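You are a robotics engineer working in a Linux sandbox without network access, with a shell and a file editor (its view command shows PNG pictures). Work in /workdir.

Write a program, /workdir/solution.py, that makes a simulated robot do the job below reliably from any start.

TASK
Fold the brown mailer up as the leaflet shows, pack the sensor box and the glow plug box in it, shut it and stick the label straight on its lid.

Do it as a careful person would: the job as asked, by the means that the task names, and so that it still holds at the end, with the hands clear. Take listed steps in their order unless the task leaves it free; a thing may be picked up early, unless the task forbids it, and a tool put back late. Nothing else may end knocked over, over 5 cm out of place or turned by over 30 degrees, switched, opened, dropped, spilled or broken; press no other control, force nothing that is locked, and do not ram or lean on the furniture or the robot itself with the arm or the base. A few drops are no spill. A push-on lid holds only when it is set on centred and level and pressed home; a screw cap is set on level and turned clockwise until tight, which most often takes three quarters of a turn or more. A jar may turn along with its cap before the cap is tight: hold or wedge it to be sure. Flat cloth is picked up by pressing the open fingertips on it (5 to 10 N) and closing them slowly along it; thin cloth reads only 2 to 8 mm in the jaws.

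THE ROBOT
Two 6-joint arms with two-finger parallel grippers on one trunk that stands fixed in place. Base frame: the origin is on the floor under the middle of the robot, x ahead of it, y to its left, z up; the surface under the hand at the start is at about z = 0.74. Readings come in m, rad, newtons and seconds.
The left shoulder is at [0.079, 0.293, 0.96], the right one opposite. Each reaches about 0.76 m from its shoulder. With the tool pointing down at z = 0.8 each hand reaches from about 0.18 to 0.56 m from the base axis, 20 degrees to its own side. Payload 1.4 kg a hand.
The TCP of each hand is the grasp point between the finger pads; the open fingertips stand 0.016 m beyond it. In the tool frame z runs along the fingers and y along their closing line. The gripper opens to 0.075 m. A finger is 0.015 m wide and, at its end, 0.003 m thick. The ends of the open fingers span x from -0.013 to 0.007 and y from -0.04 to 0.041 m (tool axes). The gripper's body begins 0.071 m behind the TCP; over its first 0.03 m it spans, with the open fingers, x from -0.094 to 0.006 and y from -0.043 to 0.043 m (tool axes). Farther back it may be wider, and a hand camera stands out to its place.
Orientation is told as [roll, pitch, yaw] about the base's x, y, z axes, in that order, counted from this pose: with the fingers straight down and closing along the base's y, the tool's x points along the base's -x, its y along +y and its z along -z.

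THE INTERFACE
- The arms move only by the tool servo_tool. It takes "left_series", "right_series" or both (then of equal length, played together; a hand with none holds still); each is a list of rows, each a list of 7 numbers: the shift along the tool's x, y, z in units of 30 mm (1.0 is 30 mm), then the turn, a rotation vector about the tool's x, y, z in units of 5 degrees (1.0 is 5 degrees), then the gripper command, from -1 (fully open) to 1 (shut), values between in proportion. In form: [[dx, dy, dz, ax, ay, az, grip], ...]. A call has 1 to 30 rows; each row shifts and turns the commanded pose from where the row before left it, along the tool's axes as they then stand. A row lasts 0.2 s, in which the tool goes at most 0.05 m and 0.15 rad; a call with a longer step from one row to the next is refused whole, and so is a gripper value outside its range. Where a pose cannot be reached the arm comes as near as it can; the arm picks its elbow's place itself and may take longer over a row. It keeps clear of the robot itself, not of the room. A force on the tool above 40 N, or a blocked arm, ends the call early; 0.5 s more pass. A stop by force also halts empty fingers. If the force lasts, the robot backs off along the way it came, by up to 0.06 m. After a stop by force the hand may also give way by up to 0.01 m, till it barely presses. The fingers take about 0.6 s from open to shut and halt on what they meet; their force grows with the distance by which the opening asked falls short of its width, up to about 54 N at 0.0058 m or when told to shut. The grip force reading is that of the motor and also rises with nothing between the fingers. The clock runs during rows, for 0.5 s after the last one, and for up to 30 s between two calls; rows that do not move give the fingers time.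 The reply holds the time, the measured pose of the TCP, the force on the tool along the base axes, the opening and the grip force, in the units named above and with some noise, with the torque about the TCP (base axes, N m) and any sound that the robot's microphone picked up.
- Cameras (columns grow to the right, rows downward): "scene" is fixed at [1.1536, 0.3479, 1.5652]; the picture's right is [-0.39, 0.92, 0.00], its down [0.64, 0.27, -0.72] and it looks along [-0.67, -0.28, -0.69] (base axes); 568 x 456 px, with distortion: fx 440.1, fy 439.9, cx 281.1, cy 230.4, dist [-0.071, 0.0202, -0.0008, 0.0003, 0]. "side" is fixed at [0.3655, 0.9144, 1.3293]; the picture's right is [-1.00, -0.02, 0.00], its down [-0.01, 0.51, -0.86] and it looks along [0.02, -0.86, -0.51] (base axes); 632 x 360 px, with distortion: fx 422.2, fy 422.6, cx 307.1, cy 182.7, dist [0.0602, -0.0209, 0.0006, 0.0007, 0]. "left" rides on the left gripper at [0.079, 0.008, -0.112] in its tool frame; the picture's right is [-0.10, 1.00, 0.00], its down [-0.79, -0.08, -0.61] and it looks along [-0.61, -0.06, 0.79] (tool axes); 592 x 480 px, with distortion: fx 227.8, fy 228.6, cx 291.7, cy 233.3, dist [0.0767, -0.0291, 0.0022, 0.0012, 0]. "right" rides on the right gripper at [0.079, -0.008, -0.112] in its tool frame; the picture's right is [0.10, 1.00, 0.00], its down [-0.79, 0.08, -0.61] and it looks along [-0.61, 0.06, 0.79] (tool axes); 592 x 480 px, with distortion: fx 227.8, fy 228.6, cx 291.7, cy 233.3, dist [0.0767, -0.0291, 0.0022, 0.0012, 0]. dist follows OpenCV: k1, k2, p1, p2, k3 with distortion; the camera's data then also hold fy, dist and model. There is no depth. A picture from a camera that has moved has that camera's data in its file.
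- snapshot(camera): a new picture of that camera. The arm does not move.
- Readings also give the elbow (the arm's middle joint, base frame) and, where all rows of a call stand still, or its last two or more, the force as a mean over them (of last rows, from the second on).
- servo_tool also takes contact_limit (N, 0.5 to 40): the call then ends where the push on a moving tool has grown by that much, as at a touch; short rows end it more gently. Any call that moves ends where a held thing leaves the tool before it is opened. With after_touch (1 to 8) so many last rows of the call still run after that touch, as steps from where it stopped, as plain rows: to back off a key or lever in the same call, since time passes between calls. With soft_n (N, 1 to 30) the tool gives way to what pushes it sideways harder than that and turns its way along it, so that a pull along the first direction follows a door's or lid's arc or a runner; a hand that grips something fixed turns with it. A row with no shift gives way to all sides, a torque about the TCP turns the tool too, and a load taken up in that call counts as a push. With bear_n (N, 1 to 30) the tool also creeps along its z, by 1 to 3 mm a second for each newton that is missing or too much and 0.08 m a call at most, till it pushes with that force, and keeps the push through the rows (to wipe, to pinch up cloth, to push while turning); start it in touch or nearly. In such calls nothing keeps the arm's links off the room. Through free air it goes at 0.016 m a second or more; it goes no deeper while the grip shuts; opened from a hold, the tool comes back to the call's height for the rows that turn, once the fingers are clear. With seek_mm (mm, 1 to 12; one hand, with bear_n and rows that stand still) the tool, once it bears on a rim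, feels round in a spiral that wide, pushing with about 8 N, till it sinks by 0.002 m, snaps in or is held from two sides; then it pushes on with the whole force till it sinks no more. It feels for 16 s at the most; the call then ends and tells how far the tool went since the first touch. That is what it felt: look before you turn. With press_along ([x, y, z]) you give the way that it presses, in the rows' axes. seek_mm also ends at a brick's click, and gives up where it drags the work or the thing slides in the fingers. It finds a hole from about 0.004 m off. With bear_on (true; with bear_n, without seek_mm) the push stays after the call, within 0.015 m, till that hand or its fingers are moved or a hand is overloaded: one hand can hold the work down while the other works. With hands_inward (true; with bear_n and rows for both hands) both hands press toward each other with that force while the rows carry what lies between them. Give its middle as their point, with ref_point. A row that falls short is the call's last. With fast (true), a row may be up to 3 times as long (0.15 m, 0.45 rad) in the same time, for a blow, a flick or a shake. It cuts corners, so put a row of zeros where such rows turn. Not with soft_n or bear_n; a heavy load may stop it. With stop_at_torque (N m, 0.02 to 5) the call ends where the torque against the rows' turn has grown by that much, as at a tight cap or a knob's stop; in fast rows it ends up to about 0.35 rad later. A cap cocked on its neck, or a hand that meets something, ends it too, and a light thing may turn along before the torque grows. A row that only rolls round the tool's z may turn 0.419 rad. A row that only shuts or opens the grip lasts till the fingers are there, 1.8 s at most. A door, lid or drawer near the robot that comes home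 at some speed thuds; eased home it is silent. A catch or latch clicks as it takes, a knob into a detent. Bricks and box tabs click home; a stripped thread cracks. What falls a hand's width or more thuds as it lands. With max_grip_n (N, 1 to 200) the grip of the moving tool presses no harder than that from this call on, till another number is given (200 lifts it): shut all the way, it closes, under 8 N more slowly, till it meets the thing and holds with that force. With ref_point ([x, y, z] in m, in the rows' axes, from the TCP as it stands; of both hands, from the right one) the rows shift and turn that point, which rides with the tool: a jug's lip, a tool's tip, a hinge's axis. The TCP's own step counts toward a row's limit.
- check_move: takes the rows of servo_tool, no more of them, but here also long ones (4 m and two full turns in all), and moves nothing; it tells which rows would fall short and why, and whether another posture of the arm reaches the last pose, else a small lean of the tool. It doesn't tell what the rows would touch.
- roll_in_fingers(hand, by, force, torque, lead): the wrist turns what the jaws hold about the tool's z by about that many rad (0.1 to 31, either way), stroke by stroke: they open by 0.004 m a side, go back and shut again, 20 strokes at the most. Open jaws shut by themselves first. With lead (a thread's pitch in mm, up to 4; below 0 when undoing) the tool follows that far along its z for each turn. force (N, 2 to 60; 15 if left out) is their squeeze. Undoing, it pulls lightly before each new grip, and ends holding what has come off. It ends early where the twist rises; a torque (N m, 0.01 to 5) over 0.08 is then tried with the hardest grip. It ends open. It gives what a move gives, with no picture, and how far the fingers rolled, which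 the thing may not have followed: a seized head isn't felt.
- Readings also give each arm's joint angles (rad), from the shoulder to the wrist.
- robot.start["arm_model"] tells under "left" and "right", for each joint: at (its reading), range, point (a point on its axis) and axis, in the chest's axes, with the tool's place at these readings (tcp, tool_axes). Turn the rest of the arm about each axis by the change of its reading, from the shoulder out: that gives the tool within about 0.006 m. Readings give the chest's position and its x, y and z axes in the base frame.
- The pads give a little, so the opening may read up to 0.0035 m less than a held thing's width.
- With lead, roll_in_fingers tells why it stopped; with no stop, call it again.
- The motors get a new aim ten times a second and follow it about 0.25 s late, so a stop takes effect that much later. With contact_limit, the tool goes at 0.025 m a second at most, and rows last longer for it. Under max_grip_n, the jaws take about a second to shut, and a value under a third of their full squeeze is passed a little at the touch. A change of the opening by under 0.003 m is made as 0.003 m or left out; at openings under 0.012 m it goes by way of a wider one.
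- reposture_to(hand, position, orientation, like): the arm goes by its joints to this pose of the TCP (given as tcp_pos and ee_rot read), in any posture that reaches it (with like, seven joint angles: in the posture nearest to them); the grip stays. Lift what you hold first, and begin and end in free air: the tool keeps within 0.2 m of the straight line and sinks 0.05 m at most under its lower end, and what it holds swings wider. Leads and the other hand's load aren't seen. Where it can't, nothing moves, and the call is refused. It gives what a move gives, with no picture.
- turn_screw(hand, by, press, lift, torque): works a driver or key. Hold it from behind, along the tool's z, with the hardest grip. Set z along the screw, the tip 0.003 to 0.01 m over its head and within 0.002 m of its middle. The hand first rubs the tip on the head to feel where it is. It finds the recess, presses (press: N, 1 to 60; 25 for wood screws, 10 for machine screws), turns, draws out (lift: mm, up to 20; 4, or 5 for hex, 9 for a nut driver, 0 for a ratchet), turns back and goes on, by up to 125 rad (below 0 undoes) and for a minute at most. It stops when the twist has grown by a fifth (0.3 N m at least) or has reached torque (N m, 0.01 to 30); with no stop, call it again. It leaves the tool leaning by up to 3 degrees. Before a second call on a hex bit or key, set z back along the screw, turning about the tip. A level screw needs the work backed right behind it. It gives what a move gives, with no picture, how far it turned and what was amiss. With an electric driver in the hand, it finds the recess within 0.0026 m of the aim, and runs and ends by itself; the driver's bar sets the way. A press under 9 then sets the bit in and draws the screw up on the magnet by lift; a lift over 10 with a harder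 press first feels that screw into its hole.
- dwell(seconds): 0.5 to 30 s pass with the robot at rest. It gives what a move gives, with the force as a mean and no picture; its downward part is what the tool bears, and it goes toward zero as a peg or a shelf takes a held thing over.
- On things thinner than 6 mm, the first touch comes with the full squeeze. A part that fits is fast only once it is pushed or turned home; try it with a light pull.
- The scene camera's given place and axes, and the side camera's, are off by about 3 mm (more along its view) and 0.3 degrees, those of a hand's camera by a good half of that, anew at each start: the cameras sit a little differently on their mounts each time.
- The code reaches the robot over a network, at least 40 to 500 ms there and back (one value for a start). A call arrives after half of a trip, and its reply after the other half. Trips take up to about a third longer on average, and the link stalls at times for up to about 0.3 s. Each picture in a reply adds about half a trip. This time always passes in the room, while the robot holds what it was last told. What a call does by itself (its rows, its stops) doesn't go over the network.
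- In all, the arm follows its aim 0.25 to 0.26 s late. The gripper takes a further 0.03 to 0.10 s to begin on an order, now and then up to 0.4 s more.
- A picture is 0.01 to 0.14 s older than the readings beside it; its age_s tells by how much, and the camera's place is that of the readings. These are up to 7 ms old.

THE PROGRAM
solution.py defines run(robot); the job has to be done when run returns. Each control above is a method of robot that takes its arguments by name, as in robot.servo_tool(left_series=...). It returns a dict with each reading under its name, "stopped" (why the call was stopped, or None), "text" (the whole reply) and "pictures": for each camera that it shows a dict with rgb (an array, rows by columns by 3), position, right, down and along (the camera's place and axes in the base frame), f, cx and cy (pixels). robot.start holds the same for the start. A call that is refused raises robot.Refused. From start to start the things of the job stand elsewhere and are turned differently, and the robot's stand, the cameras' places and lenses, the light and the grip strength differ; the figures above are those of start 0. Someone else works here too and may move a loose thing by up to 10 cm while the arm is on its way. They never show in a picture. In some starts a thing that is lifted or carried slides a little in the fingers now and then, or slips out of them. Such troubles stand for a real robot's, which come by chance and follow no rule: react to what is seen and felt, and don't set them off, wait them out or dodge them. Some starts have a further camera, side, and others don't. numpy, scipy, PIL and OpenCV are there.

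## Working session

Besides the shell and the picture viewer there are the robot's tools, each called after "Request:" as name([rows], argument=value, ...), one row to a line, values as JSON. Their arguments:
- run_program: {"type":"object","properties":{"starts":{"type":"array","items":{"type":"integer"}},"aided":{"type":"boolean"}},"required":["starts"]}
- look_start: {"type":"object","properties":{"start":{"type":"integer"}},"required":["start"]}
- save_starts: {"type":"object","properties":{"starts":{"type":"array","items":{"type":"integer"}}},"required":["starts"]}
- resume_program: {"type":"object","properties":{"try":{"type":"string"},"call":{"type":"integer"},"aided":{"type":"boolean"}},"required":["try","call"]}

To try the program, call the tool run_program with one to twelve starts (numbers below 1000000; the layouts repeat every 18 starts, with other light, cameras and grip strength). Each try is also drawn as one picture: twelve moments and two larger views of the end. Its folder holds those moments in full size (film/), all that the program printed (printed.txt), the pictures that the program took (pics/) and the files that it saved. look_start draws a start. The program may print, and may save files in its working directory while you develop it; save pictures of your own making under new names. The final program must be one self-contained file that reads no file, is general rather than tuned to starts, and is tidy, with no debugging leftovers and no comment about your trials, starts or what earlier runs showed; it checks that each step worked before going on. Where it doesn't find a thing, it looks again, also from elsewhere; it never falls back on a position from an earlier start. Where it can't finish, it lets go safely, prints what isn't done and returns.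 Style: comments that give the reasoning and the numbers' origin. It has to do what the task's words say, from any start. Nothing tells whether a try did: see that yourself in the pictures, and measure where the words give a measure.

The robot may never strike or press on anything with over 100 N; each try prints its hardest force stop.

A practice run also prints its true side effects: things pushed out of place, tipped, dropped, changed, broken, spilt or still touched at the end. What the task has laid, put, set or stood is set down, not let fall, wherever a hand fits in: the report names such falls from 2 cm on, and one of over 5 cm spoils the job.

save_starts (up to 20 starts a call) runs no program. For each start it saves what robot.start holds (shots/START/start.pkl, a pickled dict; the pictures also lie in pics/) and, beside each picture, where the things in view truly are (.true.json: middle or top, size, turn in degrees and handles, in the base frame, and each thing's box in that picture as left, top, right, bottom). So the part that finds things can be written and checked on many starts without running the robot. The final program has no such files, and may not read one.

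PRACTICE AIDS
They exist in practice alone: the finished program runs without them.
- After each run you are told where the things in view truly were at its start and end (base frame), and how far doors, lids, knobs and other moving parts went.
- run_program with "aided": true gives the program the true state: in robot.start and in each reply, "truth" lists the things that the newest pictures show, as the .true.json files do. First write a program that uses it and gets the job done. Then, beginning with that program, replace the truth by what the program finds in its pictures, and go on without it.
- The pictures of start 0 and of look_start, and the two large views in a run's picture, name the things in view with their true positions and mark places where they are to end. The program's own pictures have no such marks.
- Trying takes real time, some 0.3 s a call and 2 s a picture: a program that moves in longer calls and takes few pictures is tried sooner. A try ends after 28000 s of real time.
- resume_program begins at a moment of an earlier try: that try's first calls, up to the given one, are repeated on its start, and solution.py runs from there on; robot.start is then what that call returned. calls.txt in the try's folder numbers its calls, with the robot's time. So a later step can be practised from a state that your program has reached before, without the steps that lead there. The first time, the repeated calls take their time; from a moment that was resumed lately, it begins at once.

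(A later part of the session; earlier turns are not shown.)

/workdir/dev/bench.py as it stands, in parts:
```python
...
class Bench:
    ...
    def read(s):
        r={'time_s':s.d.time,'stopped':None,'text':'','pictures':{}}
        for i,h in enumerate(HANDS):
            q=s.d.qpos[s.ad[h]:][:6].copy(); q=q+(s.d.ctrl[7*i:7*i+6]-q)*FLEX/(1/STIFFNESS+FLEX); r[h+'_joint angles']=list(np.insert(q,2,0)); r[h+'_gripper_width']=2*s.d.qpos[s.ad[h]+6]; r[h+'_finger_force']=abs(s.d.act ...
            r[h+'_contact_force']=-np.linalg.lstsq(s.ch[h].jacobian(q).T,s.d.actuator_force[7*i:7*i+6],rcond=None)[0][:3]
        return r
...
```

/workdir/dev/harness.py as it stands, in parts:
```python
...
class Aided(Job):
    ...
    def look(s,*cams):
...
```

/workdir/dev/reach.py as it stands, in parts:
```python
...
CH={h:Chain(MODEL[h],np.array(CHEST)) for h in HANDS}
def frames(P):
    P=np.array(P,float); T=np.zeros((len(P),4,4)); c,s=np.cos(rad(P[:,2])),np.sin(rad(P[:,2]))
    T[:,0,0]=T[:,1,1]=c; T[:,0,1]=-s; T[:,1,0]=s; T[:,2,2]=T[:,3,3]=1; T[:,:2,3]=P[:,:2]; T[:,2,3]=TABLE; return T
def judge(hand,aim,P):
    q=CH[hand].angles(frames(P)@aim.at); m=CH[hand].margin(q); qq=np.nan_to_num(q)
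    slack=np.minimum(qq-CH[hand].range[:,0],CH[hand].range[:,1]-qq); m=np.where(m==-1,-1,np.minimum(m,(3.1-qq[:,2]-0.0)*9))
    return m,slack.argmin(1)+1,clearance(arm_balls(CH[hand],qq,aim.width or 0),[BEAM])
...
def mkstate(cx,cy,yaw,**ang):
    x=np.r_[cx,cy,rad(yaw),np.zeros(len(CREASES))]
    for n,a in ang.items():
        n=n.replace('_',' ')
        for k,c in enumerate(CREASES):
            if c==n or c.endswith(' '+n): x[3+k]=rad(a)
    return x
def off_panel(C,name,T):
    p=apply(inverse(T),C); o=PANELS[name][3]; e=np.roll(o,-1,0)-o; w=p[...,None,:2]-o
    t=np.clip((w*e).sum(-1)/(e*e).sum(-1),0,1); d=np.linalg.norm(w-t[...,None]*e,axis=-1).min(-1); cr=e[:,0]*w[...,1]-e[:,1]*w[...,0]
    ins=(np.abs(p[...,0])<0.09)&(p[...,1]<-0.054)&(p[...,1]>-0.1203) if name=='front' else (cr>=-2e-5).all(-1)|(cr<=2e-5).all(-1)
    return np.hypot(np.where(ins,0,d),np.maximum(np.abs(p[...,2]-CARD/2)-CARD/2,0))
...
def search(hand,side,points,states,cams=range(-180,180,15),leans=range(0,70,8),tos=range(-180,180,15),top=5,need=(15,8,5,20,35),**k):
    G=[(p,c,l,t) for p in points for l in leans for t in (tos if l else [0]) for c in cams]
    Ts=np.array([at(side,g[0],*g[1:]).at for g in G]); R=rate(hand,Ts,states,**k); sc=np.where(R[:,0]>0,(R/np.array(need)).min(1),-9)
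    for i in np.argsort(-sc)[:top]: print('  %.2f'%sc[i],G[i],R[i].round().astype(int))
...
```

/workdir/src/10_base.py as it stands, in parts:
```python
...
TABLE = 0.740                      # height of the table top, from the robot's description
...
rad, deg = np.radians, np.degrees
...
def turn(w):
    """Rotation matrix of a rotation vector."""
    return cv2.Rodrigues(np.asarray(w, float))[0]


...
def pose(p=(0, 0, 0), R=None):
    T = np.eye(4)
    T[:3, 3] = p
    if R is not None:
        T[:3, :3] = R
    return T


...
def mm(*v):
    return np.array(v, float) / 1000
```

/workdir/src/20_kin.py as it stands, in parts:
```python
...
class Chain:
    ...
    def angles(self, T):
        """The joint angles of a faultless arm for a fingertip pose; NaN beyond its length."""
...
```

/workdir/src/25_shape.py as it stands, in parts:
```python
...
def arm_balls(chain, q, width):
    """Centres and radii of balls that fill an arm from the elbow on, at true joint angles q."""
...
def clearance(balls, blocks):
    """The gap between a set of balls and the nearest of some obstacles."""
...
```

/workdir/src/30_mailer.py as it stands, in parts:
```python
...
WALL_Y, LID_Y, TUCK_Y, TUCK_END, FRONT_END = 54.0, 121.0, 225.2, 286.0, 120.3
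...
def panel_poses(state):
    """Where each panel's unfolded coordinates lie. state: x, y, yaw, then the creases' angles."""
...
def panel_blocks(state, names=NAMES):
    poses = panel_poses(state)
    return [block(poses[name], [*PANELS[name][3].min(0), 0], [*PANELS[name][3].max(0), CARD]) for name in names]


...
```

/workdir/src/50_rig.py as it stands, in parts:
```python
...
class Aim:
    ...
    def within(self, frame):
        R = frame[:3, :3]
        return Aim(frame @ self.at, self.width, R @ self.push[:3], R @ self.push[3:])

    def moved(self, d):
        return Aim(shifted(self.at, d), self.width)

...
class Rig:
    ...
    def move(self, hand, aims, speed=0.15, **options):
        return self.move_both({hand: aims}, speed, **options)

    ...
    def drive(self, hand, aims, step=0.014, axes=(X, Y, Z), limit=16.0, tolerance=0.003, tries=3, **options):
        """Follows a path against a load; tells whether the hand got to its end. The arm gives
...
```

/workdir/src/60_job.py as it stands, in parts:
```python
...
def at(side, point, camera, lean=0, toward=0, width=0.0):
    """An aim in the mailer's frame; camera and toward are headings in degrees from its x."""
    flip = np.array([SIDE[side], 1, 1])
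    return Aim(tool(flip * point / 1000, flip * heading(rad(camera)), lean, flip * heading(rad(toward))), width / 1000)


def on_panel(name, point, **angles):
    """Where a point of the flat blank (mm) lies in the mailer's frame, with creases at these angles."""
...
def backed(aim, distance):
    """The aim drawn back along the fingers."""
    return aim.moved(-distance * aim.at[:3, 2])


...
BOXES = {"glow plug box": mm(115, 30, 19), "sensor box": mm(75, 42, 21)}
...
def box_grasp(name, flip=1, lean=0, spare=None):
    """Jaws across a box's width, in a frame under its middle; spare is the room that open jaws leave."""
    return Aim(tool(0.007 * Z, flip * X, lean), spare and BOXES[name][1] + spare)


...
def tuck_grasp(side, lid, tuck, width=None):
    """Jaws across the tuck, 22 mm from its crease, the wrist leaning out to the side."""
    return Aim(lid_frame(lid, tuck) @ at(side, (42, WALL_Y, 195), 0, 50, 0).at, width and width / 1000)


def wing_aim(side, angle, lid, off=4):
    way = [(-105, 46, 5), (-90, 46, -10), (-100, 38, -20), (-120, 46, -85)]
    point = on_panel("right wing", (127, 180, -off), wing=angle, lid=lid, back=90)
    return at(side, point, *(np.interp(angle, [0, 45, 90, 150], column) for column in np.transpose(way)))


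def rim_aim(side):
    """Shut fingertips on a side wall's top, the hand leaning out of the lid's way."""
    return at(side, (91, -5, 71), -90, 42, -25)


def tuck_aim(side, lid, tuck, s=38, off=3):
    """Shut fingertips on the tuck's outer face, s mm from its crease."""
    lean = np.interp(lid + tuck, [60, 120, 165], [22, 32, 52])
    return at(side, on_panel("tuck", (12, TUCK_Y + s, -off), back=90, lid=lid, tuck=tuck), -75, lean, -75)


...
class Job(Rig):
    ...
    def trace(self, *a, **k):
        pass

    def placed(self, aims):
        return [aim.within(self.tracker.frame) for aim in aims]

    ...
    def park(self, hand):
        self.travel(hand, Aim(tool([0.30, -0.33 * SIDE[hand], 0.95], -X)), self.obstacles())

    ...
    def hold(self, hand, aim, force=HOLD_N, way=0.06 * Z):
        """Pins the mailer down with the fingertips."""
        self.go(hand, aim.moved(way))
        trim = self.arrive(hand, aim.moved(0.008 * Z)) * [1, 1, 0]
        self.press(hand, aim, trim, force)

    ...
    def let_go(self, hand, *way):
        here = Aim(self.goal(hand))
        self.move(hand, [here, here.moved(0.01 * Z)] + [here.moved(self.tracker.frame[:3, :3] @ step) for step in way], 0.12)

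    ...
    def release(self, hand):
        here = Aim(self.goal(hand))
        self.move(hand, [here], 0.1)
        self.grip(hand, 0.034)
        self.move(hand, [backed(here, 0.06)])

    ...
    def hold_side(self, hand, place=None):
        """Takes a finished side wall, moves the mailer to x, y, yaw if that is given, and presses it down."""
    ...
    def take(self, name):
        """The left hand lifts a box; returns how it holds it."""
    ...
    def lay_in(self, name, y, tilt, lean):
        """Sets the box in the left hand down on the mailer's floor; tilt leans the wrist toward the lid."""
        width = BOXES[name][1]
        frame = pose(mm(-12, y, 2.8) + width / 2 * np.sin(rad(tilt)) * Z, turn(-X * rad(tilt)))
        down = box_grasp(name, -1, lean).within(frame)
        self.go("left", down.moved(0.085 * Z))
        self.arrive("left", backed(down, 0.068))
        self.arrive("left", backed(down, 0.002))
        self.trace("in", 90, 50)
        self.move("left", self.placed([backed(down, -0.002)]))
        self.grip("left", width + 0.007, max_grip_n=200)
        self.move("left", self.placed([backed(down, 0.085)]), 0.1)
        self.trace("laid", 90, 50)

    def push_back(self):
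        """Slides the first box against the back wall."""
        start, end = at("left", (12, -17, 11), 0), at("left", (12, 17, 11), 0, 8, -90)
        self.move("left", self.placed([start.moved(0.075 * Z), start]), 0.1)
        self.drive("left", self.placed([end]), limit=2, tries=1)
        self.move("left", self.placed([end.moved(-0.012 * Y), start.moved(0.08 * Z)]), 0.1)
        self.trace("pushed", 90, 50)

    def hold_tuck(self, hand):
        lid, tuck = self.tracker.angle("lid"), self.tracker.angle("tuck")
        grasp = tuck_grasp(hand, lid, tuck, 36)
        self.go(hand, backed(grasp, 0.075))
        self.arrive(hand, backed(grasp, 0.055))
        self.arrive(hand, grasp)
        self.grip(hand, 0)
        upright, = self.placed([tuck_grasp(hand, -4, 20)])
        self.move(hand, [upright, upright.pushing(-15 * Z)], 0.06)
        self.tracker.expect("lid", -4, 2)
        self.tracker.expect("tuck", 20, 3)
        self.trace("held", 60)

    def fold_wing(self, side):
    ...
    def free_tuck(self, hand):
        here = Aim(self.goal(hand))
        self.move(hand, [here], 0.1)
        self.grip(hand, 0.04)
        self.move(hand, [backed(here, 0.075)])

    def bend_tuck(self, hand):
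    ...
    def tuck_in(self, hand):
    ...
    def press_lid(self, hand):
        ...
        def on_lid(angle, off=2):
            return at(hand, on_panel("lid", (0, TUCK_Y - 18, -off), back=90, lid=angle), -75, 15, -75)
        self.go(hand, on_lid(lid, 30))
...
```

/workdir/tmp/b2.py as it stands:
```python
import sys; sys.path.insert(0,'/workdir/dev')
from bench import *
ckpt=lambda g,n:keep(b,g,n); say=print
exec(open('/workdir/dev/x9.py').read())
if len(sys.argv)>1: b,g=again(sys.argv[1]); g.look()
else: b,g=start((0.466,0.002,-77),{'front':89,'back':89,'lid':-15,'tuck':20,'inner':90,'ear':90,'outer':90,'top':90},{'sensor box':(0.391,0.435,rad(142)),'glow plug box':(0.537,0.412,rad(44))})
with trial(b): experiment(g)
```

View /workdir/tmp/a.png

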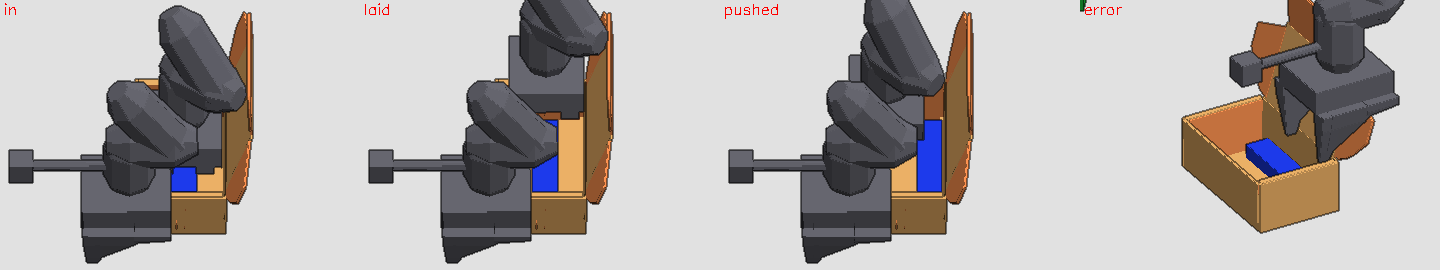

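```bash
cd /workdir && cat > tmp/s5.py <<'E'
import sys; sys.path.insert(0,'/workdir/dev')
from reach import *
BOX=dict(front=89,back=90,outer=90,top=90,inner=90,ear=90)
def region2(needs,yaws,xs=np.arange(0.47,0.30,-0.03),ys=np.arange(0.18,-0.13,-0.03)):
    rows=['']*len(xs)
    for yaw in yaws:
        P=[(x,y,yaw) for x in xs for y in ys]; sc=np.full(len(P),9.)
        for hand,aim,ang in needs:
            m,j,c=judge(hand,aim,P); sc=np.minimum(sc,np.minimum(deg(m)/2,c*1000/4))
            F=frames(P); C,r=arm_balls(CH[hand],np.nan_to_num(CH[hand].angles(F@aim.at)),0); C=C[:,-13:]; r=r[-13:]
            C=np.einsum('nji,nkj->nki',F[:,:3,:3],C-F[:,None,:3,3])+TABLE*Z
            sc=np.minimum(sc,clearance((C,r),panel_blocks(mkstate(0,0,0,**BOX,**ang),['lid','tuck','left wing','right wing']))*1000/1.5)
        for i,r in enumerate(sc.reshape(len(xs),-1)): rows[i]+=''.join('.' if v<0 else str(int(v)) for v in r)+'  '
    print('     '+''.join('%-13d'%y for y in yaws)); print('\n'.join('%.2f '%x+r for x,r in zip(xs,rows)))
def down(name,y,tilt,lean):
    frame = pose(mm(-12, y, 2.8) + BOXES[name][1] / 2 * np.sin(rad(tilt)) * Z, turn(-X * rad(tilt))); return box_grasp(name, -1, lean).within(frame)
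Y_=(-30,-45,-60,-75,-90,-105,-120,-135)
if __name__=='__main__':
  A=dict(lid=-15,tuck=20)
  for lean in (0,20):
    print('pack',lean); a=down('glow plug box',7,0,lean); b=down('sensor box',-15,9,lean)
    region2([('left',x,A) for x in (a,a.moved(0.085*Z),b,backed(b,0.085))],Y_)
  A=dict(lid=-4,tuck=20)
  print('right wing'); region2([('right',wing_aim('right',a,-4),A) for a in (0,50,100,152)]+[('right',backed(wing_aim('right',0,-4,18),0.04),A),('left',tuck_grasp('left',-4,20),A),('left',backed(tuck_grasp('left',-15,20),0.075),A)],Y_)
  print('bend'); region2([('right',tuck_grasp('right',-4,20),A),('right',tuck_grasp('right',-28,108),dict(lid=-28,tuck=108)),('right',backed(tuck_grasp('right',-14,55),0.075),A),('left',rim_aim('left'),A)],Y_)
  print('tuck'); region2([('right',tuck_aim('right',l,t,off=o),dict(lid=l,tuck=t)) for l,t,o in ((-14,55,36),(25,66,3),(48,115,3),(68,106,3))],Y_)
E
python3 tmp/s5.py
```

```text
pack 0
     -30          -45          -60          -75          -90          -105         -120         -135         
0.47 98764......  2453.......  ...........  ...........  ...........  ...........  ...........  ...........  
0.44 9999862....  247864.....  ...021.....  ...........  ...........  ...........  ...........  ...........  
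0.41 99999973...  35899861...  ..01353....  ...........  ...........  ...........  ...........  ...........  
0.38 999999983..  469999972..  ..135674...  ......01...  ...........  ...........  ...........  ...........  
0.35 9999999973.  589999997..  .02468985..  .....0132..  ...........  ...........  ...........  ...........  
0.32 9999999997.  6999999996.  .136899984.  ....023561.  ...........  ...........  ...........  ...........  
pack 20
     -30          -45          -60          -75          -90          -105         -120         -135         
0.47 7999999999.  .024689999.  ......1346.  ...........  ...........  ...........  ...........  ...........  
0.44 79999999999  .1358999999  .....024578  ...........  ...........  ...........  ...........  ...........  
0.41 89999999999  .2479999999  ....0235789  ..........1  ...........  ...........  ...........  ...........  
0.38 99999999999  03589999999  ....1357899  .........12  ...........  ...........  ...........  ...........  
0.35 99999999999  14799999999  ...02578999  ........124  ...........  ...........  ...........  ...........  
0.32 44444444444  25899999999  ...24689999  .......1345  ...........  ...........  ...........  ...........  
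right wing
     -30          -45          -60          -75          -90          -105         -120         -135         
0.47 ...........  ...........  ...........  ...........  ...........  ...........  ...........  ...........  
0.44 ...........  ...........  ...........  ...........  ..0342.....  ...........  ...........  ...........  
0.41 ...........  ...........  ...........  ...........  .03698641..  ...........  ...........  ...........  
0.38 ...........  ...........  ...........  ...........  .158999752.  .....024677  ...........  ...........  
0.35 ...........  ...........  ...........  ...........  .2699999752  ....1468999  ...........  ...........  
0.32 ...........  ...........  ...........  78775420...  03699999974  ...03699999  ...........  ...........  
bend
     -30          -45          -60          -75          -90          -105         -120         -135         
0.47 ...........  ...........  ...........  ..99999851.  99999998778  99999765443  2589976432.  ...........  
0.44 ...........  ...........  ...........  .999999951.  99998766555  99997543211  7999764210.  ...........  
0.41 ...........  ...........  ...9740....  9999988851.  99986543323  999754210..  99986420...  .13567530..  
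0.38 ...........  ...........  .555551....  9998766551.  99864321000  9975420....  9997530....  46799641...  
0.35 ...........  ...........  2222222....  4444443331.  9864310....  986420.....  998641.....  79999631...  
0.32 ...........  ...........  2211222....  2222221000.  66531......  97531......  998631.....  99999741...  
tuck
     -30          -45          -60          -75          -90          -105         -120         -135         
0.47 ...........  ...........  ...........  ...........  ...........  ..........6  .........57  ........257  
0.44 ..........2  ..........5  .........47  .........79  ........589  ........799  .......4799  .......3689  
0.41 ........367  ........589  ........799  .......6997  .......5555  ......33333  ......55555  .....046899  
0.38 .......5899  .......7999  ......59876  ......33333  ...........  ...........  ...........  .....333333  
0.35 ......69999  ......89877  .....444443  ...........  ...........  ...........  ...........  ...........  
0.32 .....799999  .....776544  ...........  ...........  ...........  ...........  ...........  ...........  
```

```bash
cd /workdir && cat > tmp/s6.py <<'E'
import sys; sys.path.insert(0,'/workdir/tmp')
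from s5 import *
pls=[(0.40,0.02,-90),(0.42,0.03,-90),(0.40,0.0,-95)]
for l,t in ((-14,55),(15,62),(38,75),(48,115),(68,106)):
    print(l,t); sts=[mkstate(*p,**BOX,lid=l,tuck=t,wing=90) for p in pls]
    search('right','right',[tuple(on_panel("tuck",(20,TUCK_Y+38,-3),back=90,lid=l,tuck=t).round())],sts,top=4,need=(25,4,5,30,35),other=rim_aim('left'))
print('rim')
sts=[mkstate(*p,**BOX,lid=l,tuck=t,wing=90) for p in pls for l,t in ((-4,20),(50,100),(90,90))]
search('left','left',[(91,y,71) for y in (-20,10)],sts,top=6,need=(25,6,5,30,35),skip=2,names=['lid','tuck','left wing'])
A=dict(lid=-15,tuck=20)
for lean in (0,20):
    print('pack',lean); a=down('glow plug box',-6,0,lean); frame=pose(mm(-12,24,9),turn(X*rad(17))); b=box_grasp('sensor box',-1,lean).within(frame)
    region2([('left',x,A) for x in (a,a.moved(0.085*Z),b,backed(b,0.085))],Y_)
E
python3 tmp/s6.py
```

```text
-14 55
  1.55 ((np.float64(20.0), np.float64(58.0), np.float64(201.0)), 0, 48, 0) [ 39   6 209 276 131]
  1.55 ((np.float64(20.0), np.float64(58.0), np.float64(201.0)), -120, 48, 0) [ 39   6 190 269 129]
  1.51 ((np.float64(20.0), np.float64(58.0), np.float64(201.0)), -135, 48, 0) [ 41   6 181 274 129]
  1.50 ((np.float64(20.0), np.float64(58.0), np.float64(201.0)), 15, 48, 0) [ 42   6 211 273 131]
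15 62
  2.61 ((np.float64(20.0), np.float64(-9.0), np.float64(182.0)), -45, 40, -60) [ 65  12 196 133 122]
  2.60 ((np.float64(20.0), np.float64(-9.0), np.float64(182.0)), -30, 40, -60) [ 65  12 196 147 120]
  2.58 ((np.float64(20.0), np.float64(-9.0), np.float64(182.0)), -60, 40, -60) [ 65  12 196 125 122]
  2.57 ((np.float64(20.0), np.float64(-9.0), np.float64(182.0)), -15, 40, -60) [ 64  12 196 165 111]
38 75
  2.50 ((np.float64(20.0), np.float64(-47.0), np.float64(140.0)), -30, 32, -60) [ 63  23 156 111  88]
  2.50 ((np.float64(20.0), np.float64(-47.0), np.float64(140.0)), -45, 32, -60) [ 63  23 156  98  97]
  2.50 ((np.float64(20.0), np.float64(-47.0), np.float64(140.0)), -60, 32, -60) [ 63  23 157  90 107]
  2.46 ((np.float64(20.0), np.float64(-47.0), np.float64(140.0)), -45, 32, -30) [ 62  21 157 110 112]
48 115
  2.15 ((np.float64(20.0), np.float64(-39.0), np.float64(103.0)), -30, 32, -45) [ 57   9 120  98  75]
  2.12 ((np.float64(20.0), np.float64(-39.0), np.float64(103.0)), 15, 32, -45) [ 53  12 119 114  75]
  2.05 ((np.float64(20.0), np.float64(-39.0), np.float64(103.0)), 0, 32, -45) [ 55  11 119 125  72]
  2.05 ((np.float64(20.0), np.float64(-39.0), np.float64(103.0)), -15, 32, -45) [ 57  11 119 116  72]
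68 106
  2.01 ((np.float64(20.0), np.float64(-51.0), np.float64(70.0)), 30, 40, -75) [50 14 82 62 78]
  1.99 ((np.float64(20.0), np.float64(-51.0), np.float64(70.0)), 30, 32, -60) [50  9 86 68 75]
  1.95 ((np.float64(20.0), np.float64(-51.0), np.float64(70.0)), 30, 32, -75) [52 11 85 67 68]
  1.93 ((np.float64(20.0), np.float64(-51.0), np.float64(70.0)), 30, 40, -90) [51 15 74 60 67]
rim
  2.18 ((91, 10, 71), -135, 32, -15) [ 58  13  84 171 999]
  2.17 ((91, -20, 71), -135, 32, 0) [ 54  14  80 167 999]
  2.15 ((91, -20, 71), -120, 32, -15) [ 55  13  86 128 999]
  2.12 ((91, -20, 71), -105, 32, -15) [ 57  13  87 116 999]
  2.12 ((91, -20, 71), -120, 32, 0) [ 53  13  84 151 999]
  2.11 ((91, -20, 71), -75, 40, -15) [ 53  13  85  99 999]
pack 0
     -30          -45          -60          -75          -90          -105         -120         -135         
0.47 99972......  99975......  99986......  345773.....  ..0123.....  ...........  ...........  ...........  
0.44 999972.....  9999962....  9999973....  3568984....  .012345....  ......01...  ...........  ...........  
0.41 9999961....  99999971...  99999973...  45799985...  .0134566...  .....0112..  ...........  ...........  
0.38 9999985....  99999995...  999999973..  568999984..  012356785..  ....01123..  ...........  ...........  
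0.35 99999973...  999999983..  999999997..  5799999972.  0235679984.  ...0122345.  .........0.  ...........  
0.32 999999850..  999999995..  9999999996.  7999999996.  1346799997.  ...12345663  .......0011  ...........  
pack 20
     -30          -45          -60          -75          -90          -105         -120         -135         
0.47 9999999999.  9999999999.  6899999999.  0124578999.  ....01234..  ...........  ...........  ...........  
0.44 99999999999  99999999999  68999999999  02356899999  ....012456.  .........0.  ...........  ...........  
0.41 99999999999  99999999999  79999999999  02467999999  ...01234678  ........011  ...........  ...........  
0.38 99999999999  99999999999  89999999999  13578999999  ...02346789  .......0112  ...........  ...........  
0.35 99999999999  99999999999  89999999999  14689999999  ..013467899  ......01223  ...........  ...........  
0.32 33333333333  88888888888  99999999999  25799999999  ..024578999  .....012344  ...........  ...........  
```

```bash
cd /workdir && cat > tmp/s6.py <<'E'
import sys; sys.path.insert(0,'/workdir/tmp')
from s5 import *
A=dict(lid=-15,tuck=20)
for lean in (0,10,20):
  a=down('glow plug box',-6,0,lean); frame=pose(mm(-12,24,9),turn(X*rad(17))); b=box_grasp('sensor box',-1,lean).within(frame)
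  for p in [(0.40,0.02,-90),(0.40,0.02,-75)]:
    for x in (a,a.moved(0.085*Z),b,backed(b,0.085)):
        q=CH['left'].angles(frames([p])[0]@x.at); C,r=arm_balls(CH['left'],q,0); st=mkstate(*p,**BOX,**A); P=panel_poses(st)
        print(lean,p,deg(q).round(),[int(1000*(off_panel(C,n,P[n])-r)[-13:].min()) for n in ('lid','tuck','left wing','right wing')])
E
python3 tmp/s6.py
```

```text
0 (0.4, 0.02, -90) [ 43.  53.  77.  50.  90. -47.] [16, 9, 110, 19]
0 (0.4, 0.02, -90) [ 43.  46.  70.  64.  90. -47.] [82, 29, 147, 88]
0 (0.4, 0.02, -90) [ 45.  47.  90.  31. 102. -46.] [45, 36, 126, 47]
0 (0.4, 0.02, -90) [ 48.  35.  90.  43. 102. -44.] [116, 75, 172, 120]
0 (0.4, 0.02, -75) [ 42.  54.  74.  51.  90. -33.] [26, 19, 110, 27]
0 (0.4, 0.02, -75) [ 42.  48.  67.  66.  90. -33.] [87, 38, 147, 91]
0 (0.4, 0.02, -75) [ 45.  50.  84.  37. 105. -31.] [54, 46, 126, 55]
0 (0.4, 0.02, -75) [ 48.  40.  82.  50. 105. -28.] [121, 84, 172, 124]
10 (0.4, 0.02, -90) [ 40.  47.  89.  38.  82. -50.] [21, 6, 87, 40]
10 (0.4, 0.02, -90) [ 40.  39.  81.  54.  82. -50.] [92, 36, 132, 105]
10 (0.4, 0.02, -90) [ 42.  41. 101.  19.  94. -50.] [51, 35, 107, 65]
10 (0.4, 0.02, -90) [ 43.  26. 104.  31.  94. -49.] [124, 79, 153, 139]
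10 (0.4, 0.02, -75) [ 40.  46.  89.  36.  84. -34.] [31, 17, 87, 43]
10 (0.4, 0.02, -75) [ 40.  38.  82.  52.  84. -34.] [98, 44, 132, 107]
10 (0.4, 0.02, -75) [ 43.  42.  98.  22.  99. -35.] [60, 46, 107, 69]
10 (0.4, 0.02, -75) [ 45.  28. 100.  34.  99. -33.] [130, 88, 153, 141]
20 (0.4, 0.02, -90) [ 36.  42.  98.  28.  74. -52.] [23, 4, 63, 68]
20 (0.4, 0.02, -90) [ 36.  33.  91.  44.  74. -52.] [96, 39, 118, 124]
20 (0.4, 0.02, -90) [ 39.  37. 110.   8.  85. -53.] [53, 34, 85, 89]
20 (0.4, 0.02, -90) [ 37.  20. 115.  20.  84. -54.] [123, 77, 134, 163]
20 (0.4, 0.02, -75) [ 37.  40. 101.  22.  78. -36.] [34, 15, 68, 67]
20 (0.4, 0.02, -75) [ 37.  31.  95.  38.  78. -36.] [103, 48, 118, 126]
20 (0.4, 0.02, -75) [ 41.  37. 110.   7.  92. -38.] [63, 45, 90, 89]
20 (0.4, 0.02, -75) [ 41.  20. 115.  19.  92. -38.] [131, 87, 138, 163]
```

```bash
cd /workdir && python3 - <<'E'
s=open('src/60_job.py').read()
s=s.replace('''tilt leans the wrist toward the lid."""''','''tilt leans the wrist away from the lid."""''').replace("turn(-X * rad(tilt)))\n        down","turn(X * rad(tilt)))\n        down")
old=s[s.index("    def push_back"):s.index("    def hold_tuck")]
s=s.replace(old,'''    def push_forward(self):
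        """Slides the first box toward the front wall, leaving 11 mm for the tuck."""
        start, end = (at("right", (-12, y, 11), 180, 12, -90) for y in (32, -7))
        self.move("left", self.placed([backed(start, 0.085), start]), 0.1)
        self.drive("left", self.placed([end]), limit=3, tolerance=0.0015, tries=2)
        self.move("left", self.placed([end.moved(0.012 * Y), backed(end.moved(0.015 * Y), 0.085)]), 0.1)
        self.trace("pushed", 90, 50)

''')
s=s.replace("(91, -5, 71), -90, 42, -25)","(91, -5, 71), -120, 35, -15)")
s=s.replace('''    lean = np.interp(lid + tuck, [60, 120, 165], [22, 32, 52])
    return at(side, on_panel("tuck", (12, TUCK_Y + s, -off), back=90, lid=lid, tuck=tuck), -75, lean, -75)''',
'''    way = [(-30, 46, -20), (-30, 40, -55), (-30, 32, -55), (-30, 42, -65)]
    point = on_panel("tuck", (15, TUCK_Y + s, -off), back=90, lid=lid, tuck=tuck)
    return at(side, point, *(np.interp(lid + tuck, [40, 77, 115, 165], column) for column in np.transpose(way)))''')
s=s.replace("back=90, lid=angle), -75, 15, -75)","back=90, lid=angle), -30, 15, -45)")
open('src/60_job.py','w').write(s)
E
cat > dev/x9.py <<'E'
def experiment(g):
    g.film=('left',); g.look(); g.hold_side('left',np.array([0.405,0.02,rad(-90)])); g.release('left'); g.park('left'); g.look()
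    n='glow plug box'; g.lay_in(n,2,8,g.take(n)); g.push_forward(); g.look('left')
    n='sensor box'; g.lay_in(n,24,17,g.take(n)); g.look('left'); ckpt(g,'packed')
E
python3 tmp/b2.py | sed 's/LFE.*RI=90//'; cp dev/x9.py dev/x9a.py
cat > dev/x9.py <<'E'
def experiment(g):
    g.hold_tuck('left'); g.fold_wing('right'); g.free_tuck('left'); g.look()
    g.hold_tuck('right'); g.fold_wing('left'); ckpt(g,'wings')
    g.hold('left',rim_aim('left'),20,mm(-25,0,35)); g.bend_tuck('right'); g.look(); ckpt(g,'bent')
    g.tuck_in('right'); g.look(); g.press_lid('right'); g.let_go('left',mm(-25,0,35)); g.look(); ckpt(g,'shut')
E
python3 tmp/b2.py packed| sed 's/LFE=90 LBE=90//;s/LO=90 LT=90 LI=90 RFE=90 RBE=90//;s/RO=90 RT=90 RI=90//'
```

```text
taken -1 10 t=28 (403,21,-90) up -0 tilt 0 front=89 back=88 lid=-16 tuck=20  | glow plug box/La:9 glow plug box/Lb:9 
in        t=38 (403,21,-90) up -0 tilt 0 front=89 back=88 lid=-16 tuck=20  | glow plug box/La:9 glow plug box/Lb:9 
laid      t=42 (403,21,-90) up -0 tilt 0 front=89 back=88 lid=-16 tuck=20  |  
pushed    t=50 (403,21,-90) up -0 tilt 0 front=89 back=88 lid=-16 tuck=20  |  
    glow plug box [-10.92 -28.38  12.18] [ 0. -0. -0.]
taken 1 0 t=62 (403,21,-90) up -0 tilt 0 front=89 back=88 lid=-16 tuck=20  | sensor box/La:10 sensor box/Lb:10 
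in        t=70 (403,21,-90) up -0 tilt 0 front=89 back=88 lid=-16 tuck=20  | sensor box/La:9 sensor box/Lb:9 
laid      t=74 (403,21,-90) up -0 tilt 0 front=89 back=88 lid=-16 tuck=20  |  
    sensor box [-10.45  22.09  13.18] [   0.   -0. -180.]
    glow plug box [-10.97 -28.72  12.18] [-0. -0. -0.]
4s calls 55
    sensor box [-10.45  22.09  13.18] [   0.   -0. -180.]
    glow plug box [-10.97 -28.72  12.18] [-0. -0. -0.]
held      t=85 (403,28,-89) up -0 tilt 0 front=89 back=91 lid=-12 tuck=29    | tuck/La:36 tuck/Lb:21 
at wing   t=91 (448,50,-89) up -0 tilt 0 front=89 back=91 lid=54 tuck=-53    | lid/La:7 tuck/La:35 tuck/Lb:29 
wing      t=95 (451,52,-89) up 0 tilt 0 front=89 back=91 lid=56 tuck=-54  LW=-3  RW=-3  | tuck/La:17 tuck/Lb:18 
wing      t=99 (451,52,-89) up -0 tilt 0 front=89 back=91 lid=57 tuck=-55  LW=-3  RW=-3  | tuck/La:31 tuck/Lb:30 
wing      t=107 (455,62,-88) up -0 tilt 0 front=89 back=91 lid=58 tuck=-56  LW=-4  RW=-4  | lid/La:21 tuck/La:7 tuck/Lb:24 tuck/Ra:1 
free      t=122 (450,66,-89) up -0 tilt 0 front=89 back=91 lid=58 tuck=-56  LW=-4  RW=-4  | tuck/La:29 tuck/Lb:27 
    sensor box [-37.16   0.18  13.18] [ -0.  -0. 177.]
    glow plug box [-27.69 -37.55  12.18] [ 0. -0.  0.]
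held      t=138 (531,-2,-91) up 0 tilt 0 front=89 back=91 lid=69 tuck=-67  LW=-11  RW=-11  | tuck/Ra:31 tuck/Rb:32 
19s calls 42Traceback (most recent call last):
  File "/workdir/tmp/b2.py", line 7, in <module>
    with trial(b): experiment(g)
                   ~~~~~~~~~~^^^
  File "<string>", line 3, in experiment
  File "/workdir/src/60_job.py", line 529, in fold_wing
    self.go(side, backed(first, 0.04))
    ~~~~~~~^^^^^^^^^^^^^^^^^^^^^^^^^^^
  File "/workdir/src/60_job.py", line 161, in go
    self.reach(hand, aim.within(self.tracker.frame))
    ~~~~~~~~~~^^^^^^^^^^^^^^^^^^^^^^^^^^^^^^^^^^^^^^
  File "/workdir/src/60_job.py", line 166, in reach
    self.travel(hand, aim, self.obstacles())
    ~~~~~~~~~~~^^^^^^^^^^^^^^^^^^^^^^^^^^^^^
  File "/workdir/src/50_rig.py", line 228, in travel
    raise Failed(f"the {hand} hand cannot reach where it has to go")
lib.Failed: the left hand cannot reach where it has to go
```

View /workdir/tmp/a.png

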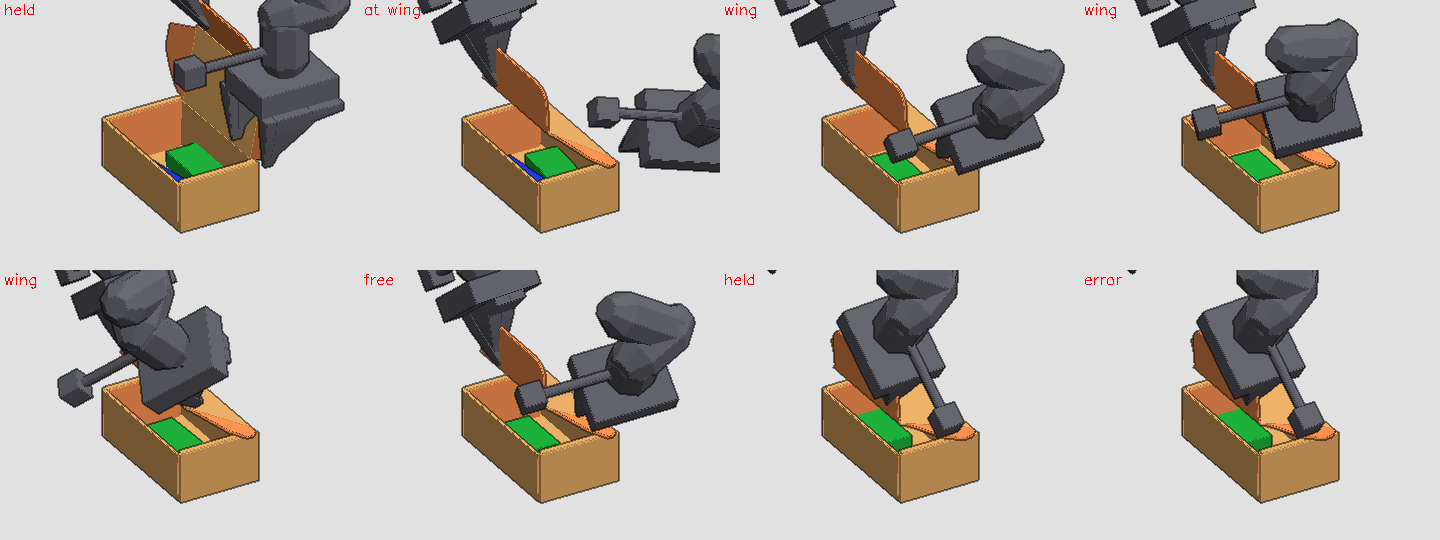

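```bash
cd /workdir && sed -i 's/upright.pushing(-15 \* Z)/upright.pushing(-5 * Z)/' src/60_job.py && python3 tmp/b2.py packed| sed 's/LFE=90 LBE=90//;s/LO=90 LT=90 LI=90 RFE=90 RBE=90//;s/RO=90 RT=90 RI=90//;s/up -*0 tilt 0 front=89//' | grep -v 'box \['
```

```text
held      t=85 (396,25,-90)  back=91 lid=-11 tuck=26    | tuck/La:36 tuck/Lb:34 
at wing   t=90 (392,28,-90)  back=91 lid=-12 tuck=27    | tuck/La:24 tuck/Lb:21 
wing      t=95 (389,29,-90)  back=91 lid=-11 tuck=25   RW=36  | tuck/La:9 tuck/Lb:13 R_wing/Ra:2 
wing      t=99 (383,36,-90)  back=91 lid=-14 tuck=29   RW=75  | tuck/La:37 tuck/Lb:35 R_wing/Ra:2 
wing      t=106 (390,52,-87)  back=90 lid=-14 tuck=29   RW=109  | tuck/La:28 tuck/Lb:22 R_wing/Ra:5 
free      t=121 (381,48,-89)  back=91 lid=-11 tuck=23   RW=61  | tuck/La:9 tuck/Lb:11 
held      t=136 (382,40,-90)  back=91 lid=-11 tuck=27   RW=61  | tuck/Ra:35 tuck/Rb:37 
at wing   t=142 (380,37,-91)  back=91 lid=-11 tuck=26   RW=61  | tuck/Ra:34 tuck/Rb:35 
wing      t=147 (376,36,-90)  back=91 lid=-10 tuck=25  LW=36  RW=61  | tuck/Ra:33 tuck/Rb:34 
wing      t=151 (364,28,-90)  back=91 lid=-17 tuck=30  LW=72  RW=61  | tuck/Ra:26 tuck/Rb:27 
wing      t=159 (363,11,-92)  back=89 lid=-17 tuck=33  LW=107  RW=61  | tuck/Ra:23 tuck/Rb:23 L_wing/Lb:4 
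free      t=174 (369,9,-90)  back=91 lid=-10 tuck=23  LW=59  RW=61  | tuck/Ra:35 tuck/Rb:36 
bent      t=182 (458,19,-88) up 1 tilt 2 front=89 back=88 lid=20 tuck=62  LW=57  RW=58  | tuck/Ra:4 tuck/Rb:10 | hits righttip/tuck:9
free      t=187 (428,15,-90)  back=90 lid=7 tuck=30  LW=59  RW=60  |  | hits righttip/tuck:0
tuck      t=197 (428,15,-90)  back=91 lid=16 tuck=36  LW=59  RW=61  | tuck/Ra:1 
tuck      t=203 (427,15,-90)  back=89 lid=9 tuck=44  LW=57  RW=59  |  
tuck      t=205 (427,15,-90)  back=89 lid=9 tuck=44  LW=57  RW=59  |  
tuck      t=207 (427,15,-90)  back=89 lid=9 tuck=44  LW=57  RW=59  |  
tuck      t=208 (427,15,-90)  back=89 lid=9 tuck=44  LW=57  RW=59  |  
tuck      t=208 (427,15,-90)  back=89 lid=9 tuck=44  LW=57  RW=59  |  
free      t=210 (427,15,-90) up -0 tilt 0 front=88 back=89 lid=9 tuck=44  LW=57  RW=59  |  
38s calls 89Traceback (most recent call last):
  File "/workdir/tmp/b2.py", line 7, in <module>
    with trial(b): experiment(g)
                   ~~~~~~~~~~^^^
  File "<string>", line 5, in experiment
  File "/workdir/src/60_job.py", line 571, in press_lid
    self.go(hand, on_lid(lid, 30))
    ~~~~~~~^^^^^^^^^^^^^^^^^^^^^^^
  File "/workdir/src/60_job.py", line 161, in go
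    self.reach(hand, aim.within(self.tracker.frame))
    ~~~~~~~~~~^^^^^^^^^^^^^^^^^^^^^^^^^^^^^^^^^^^^^^
  File "/workdir/src/60_job.py", line 166, in reach
    self.travel(hand, aim, self.obstacles())
    ~~~~~~~~~~~^^^^^^^^^^^^^^^^^^^^^^^^^^^^^
  File "/workdir/src/50_rig.py", line 228, in travel
    raise Failed(f"the {hand} hand cannot reach where it has to go")
lib.Failed: the right hand cannot reach where it has to go
```

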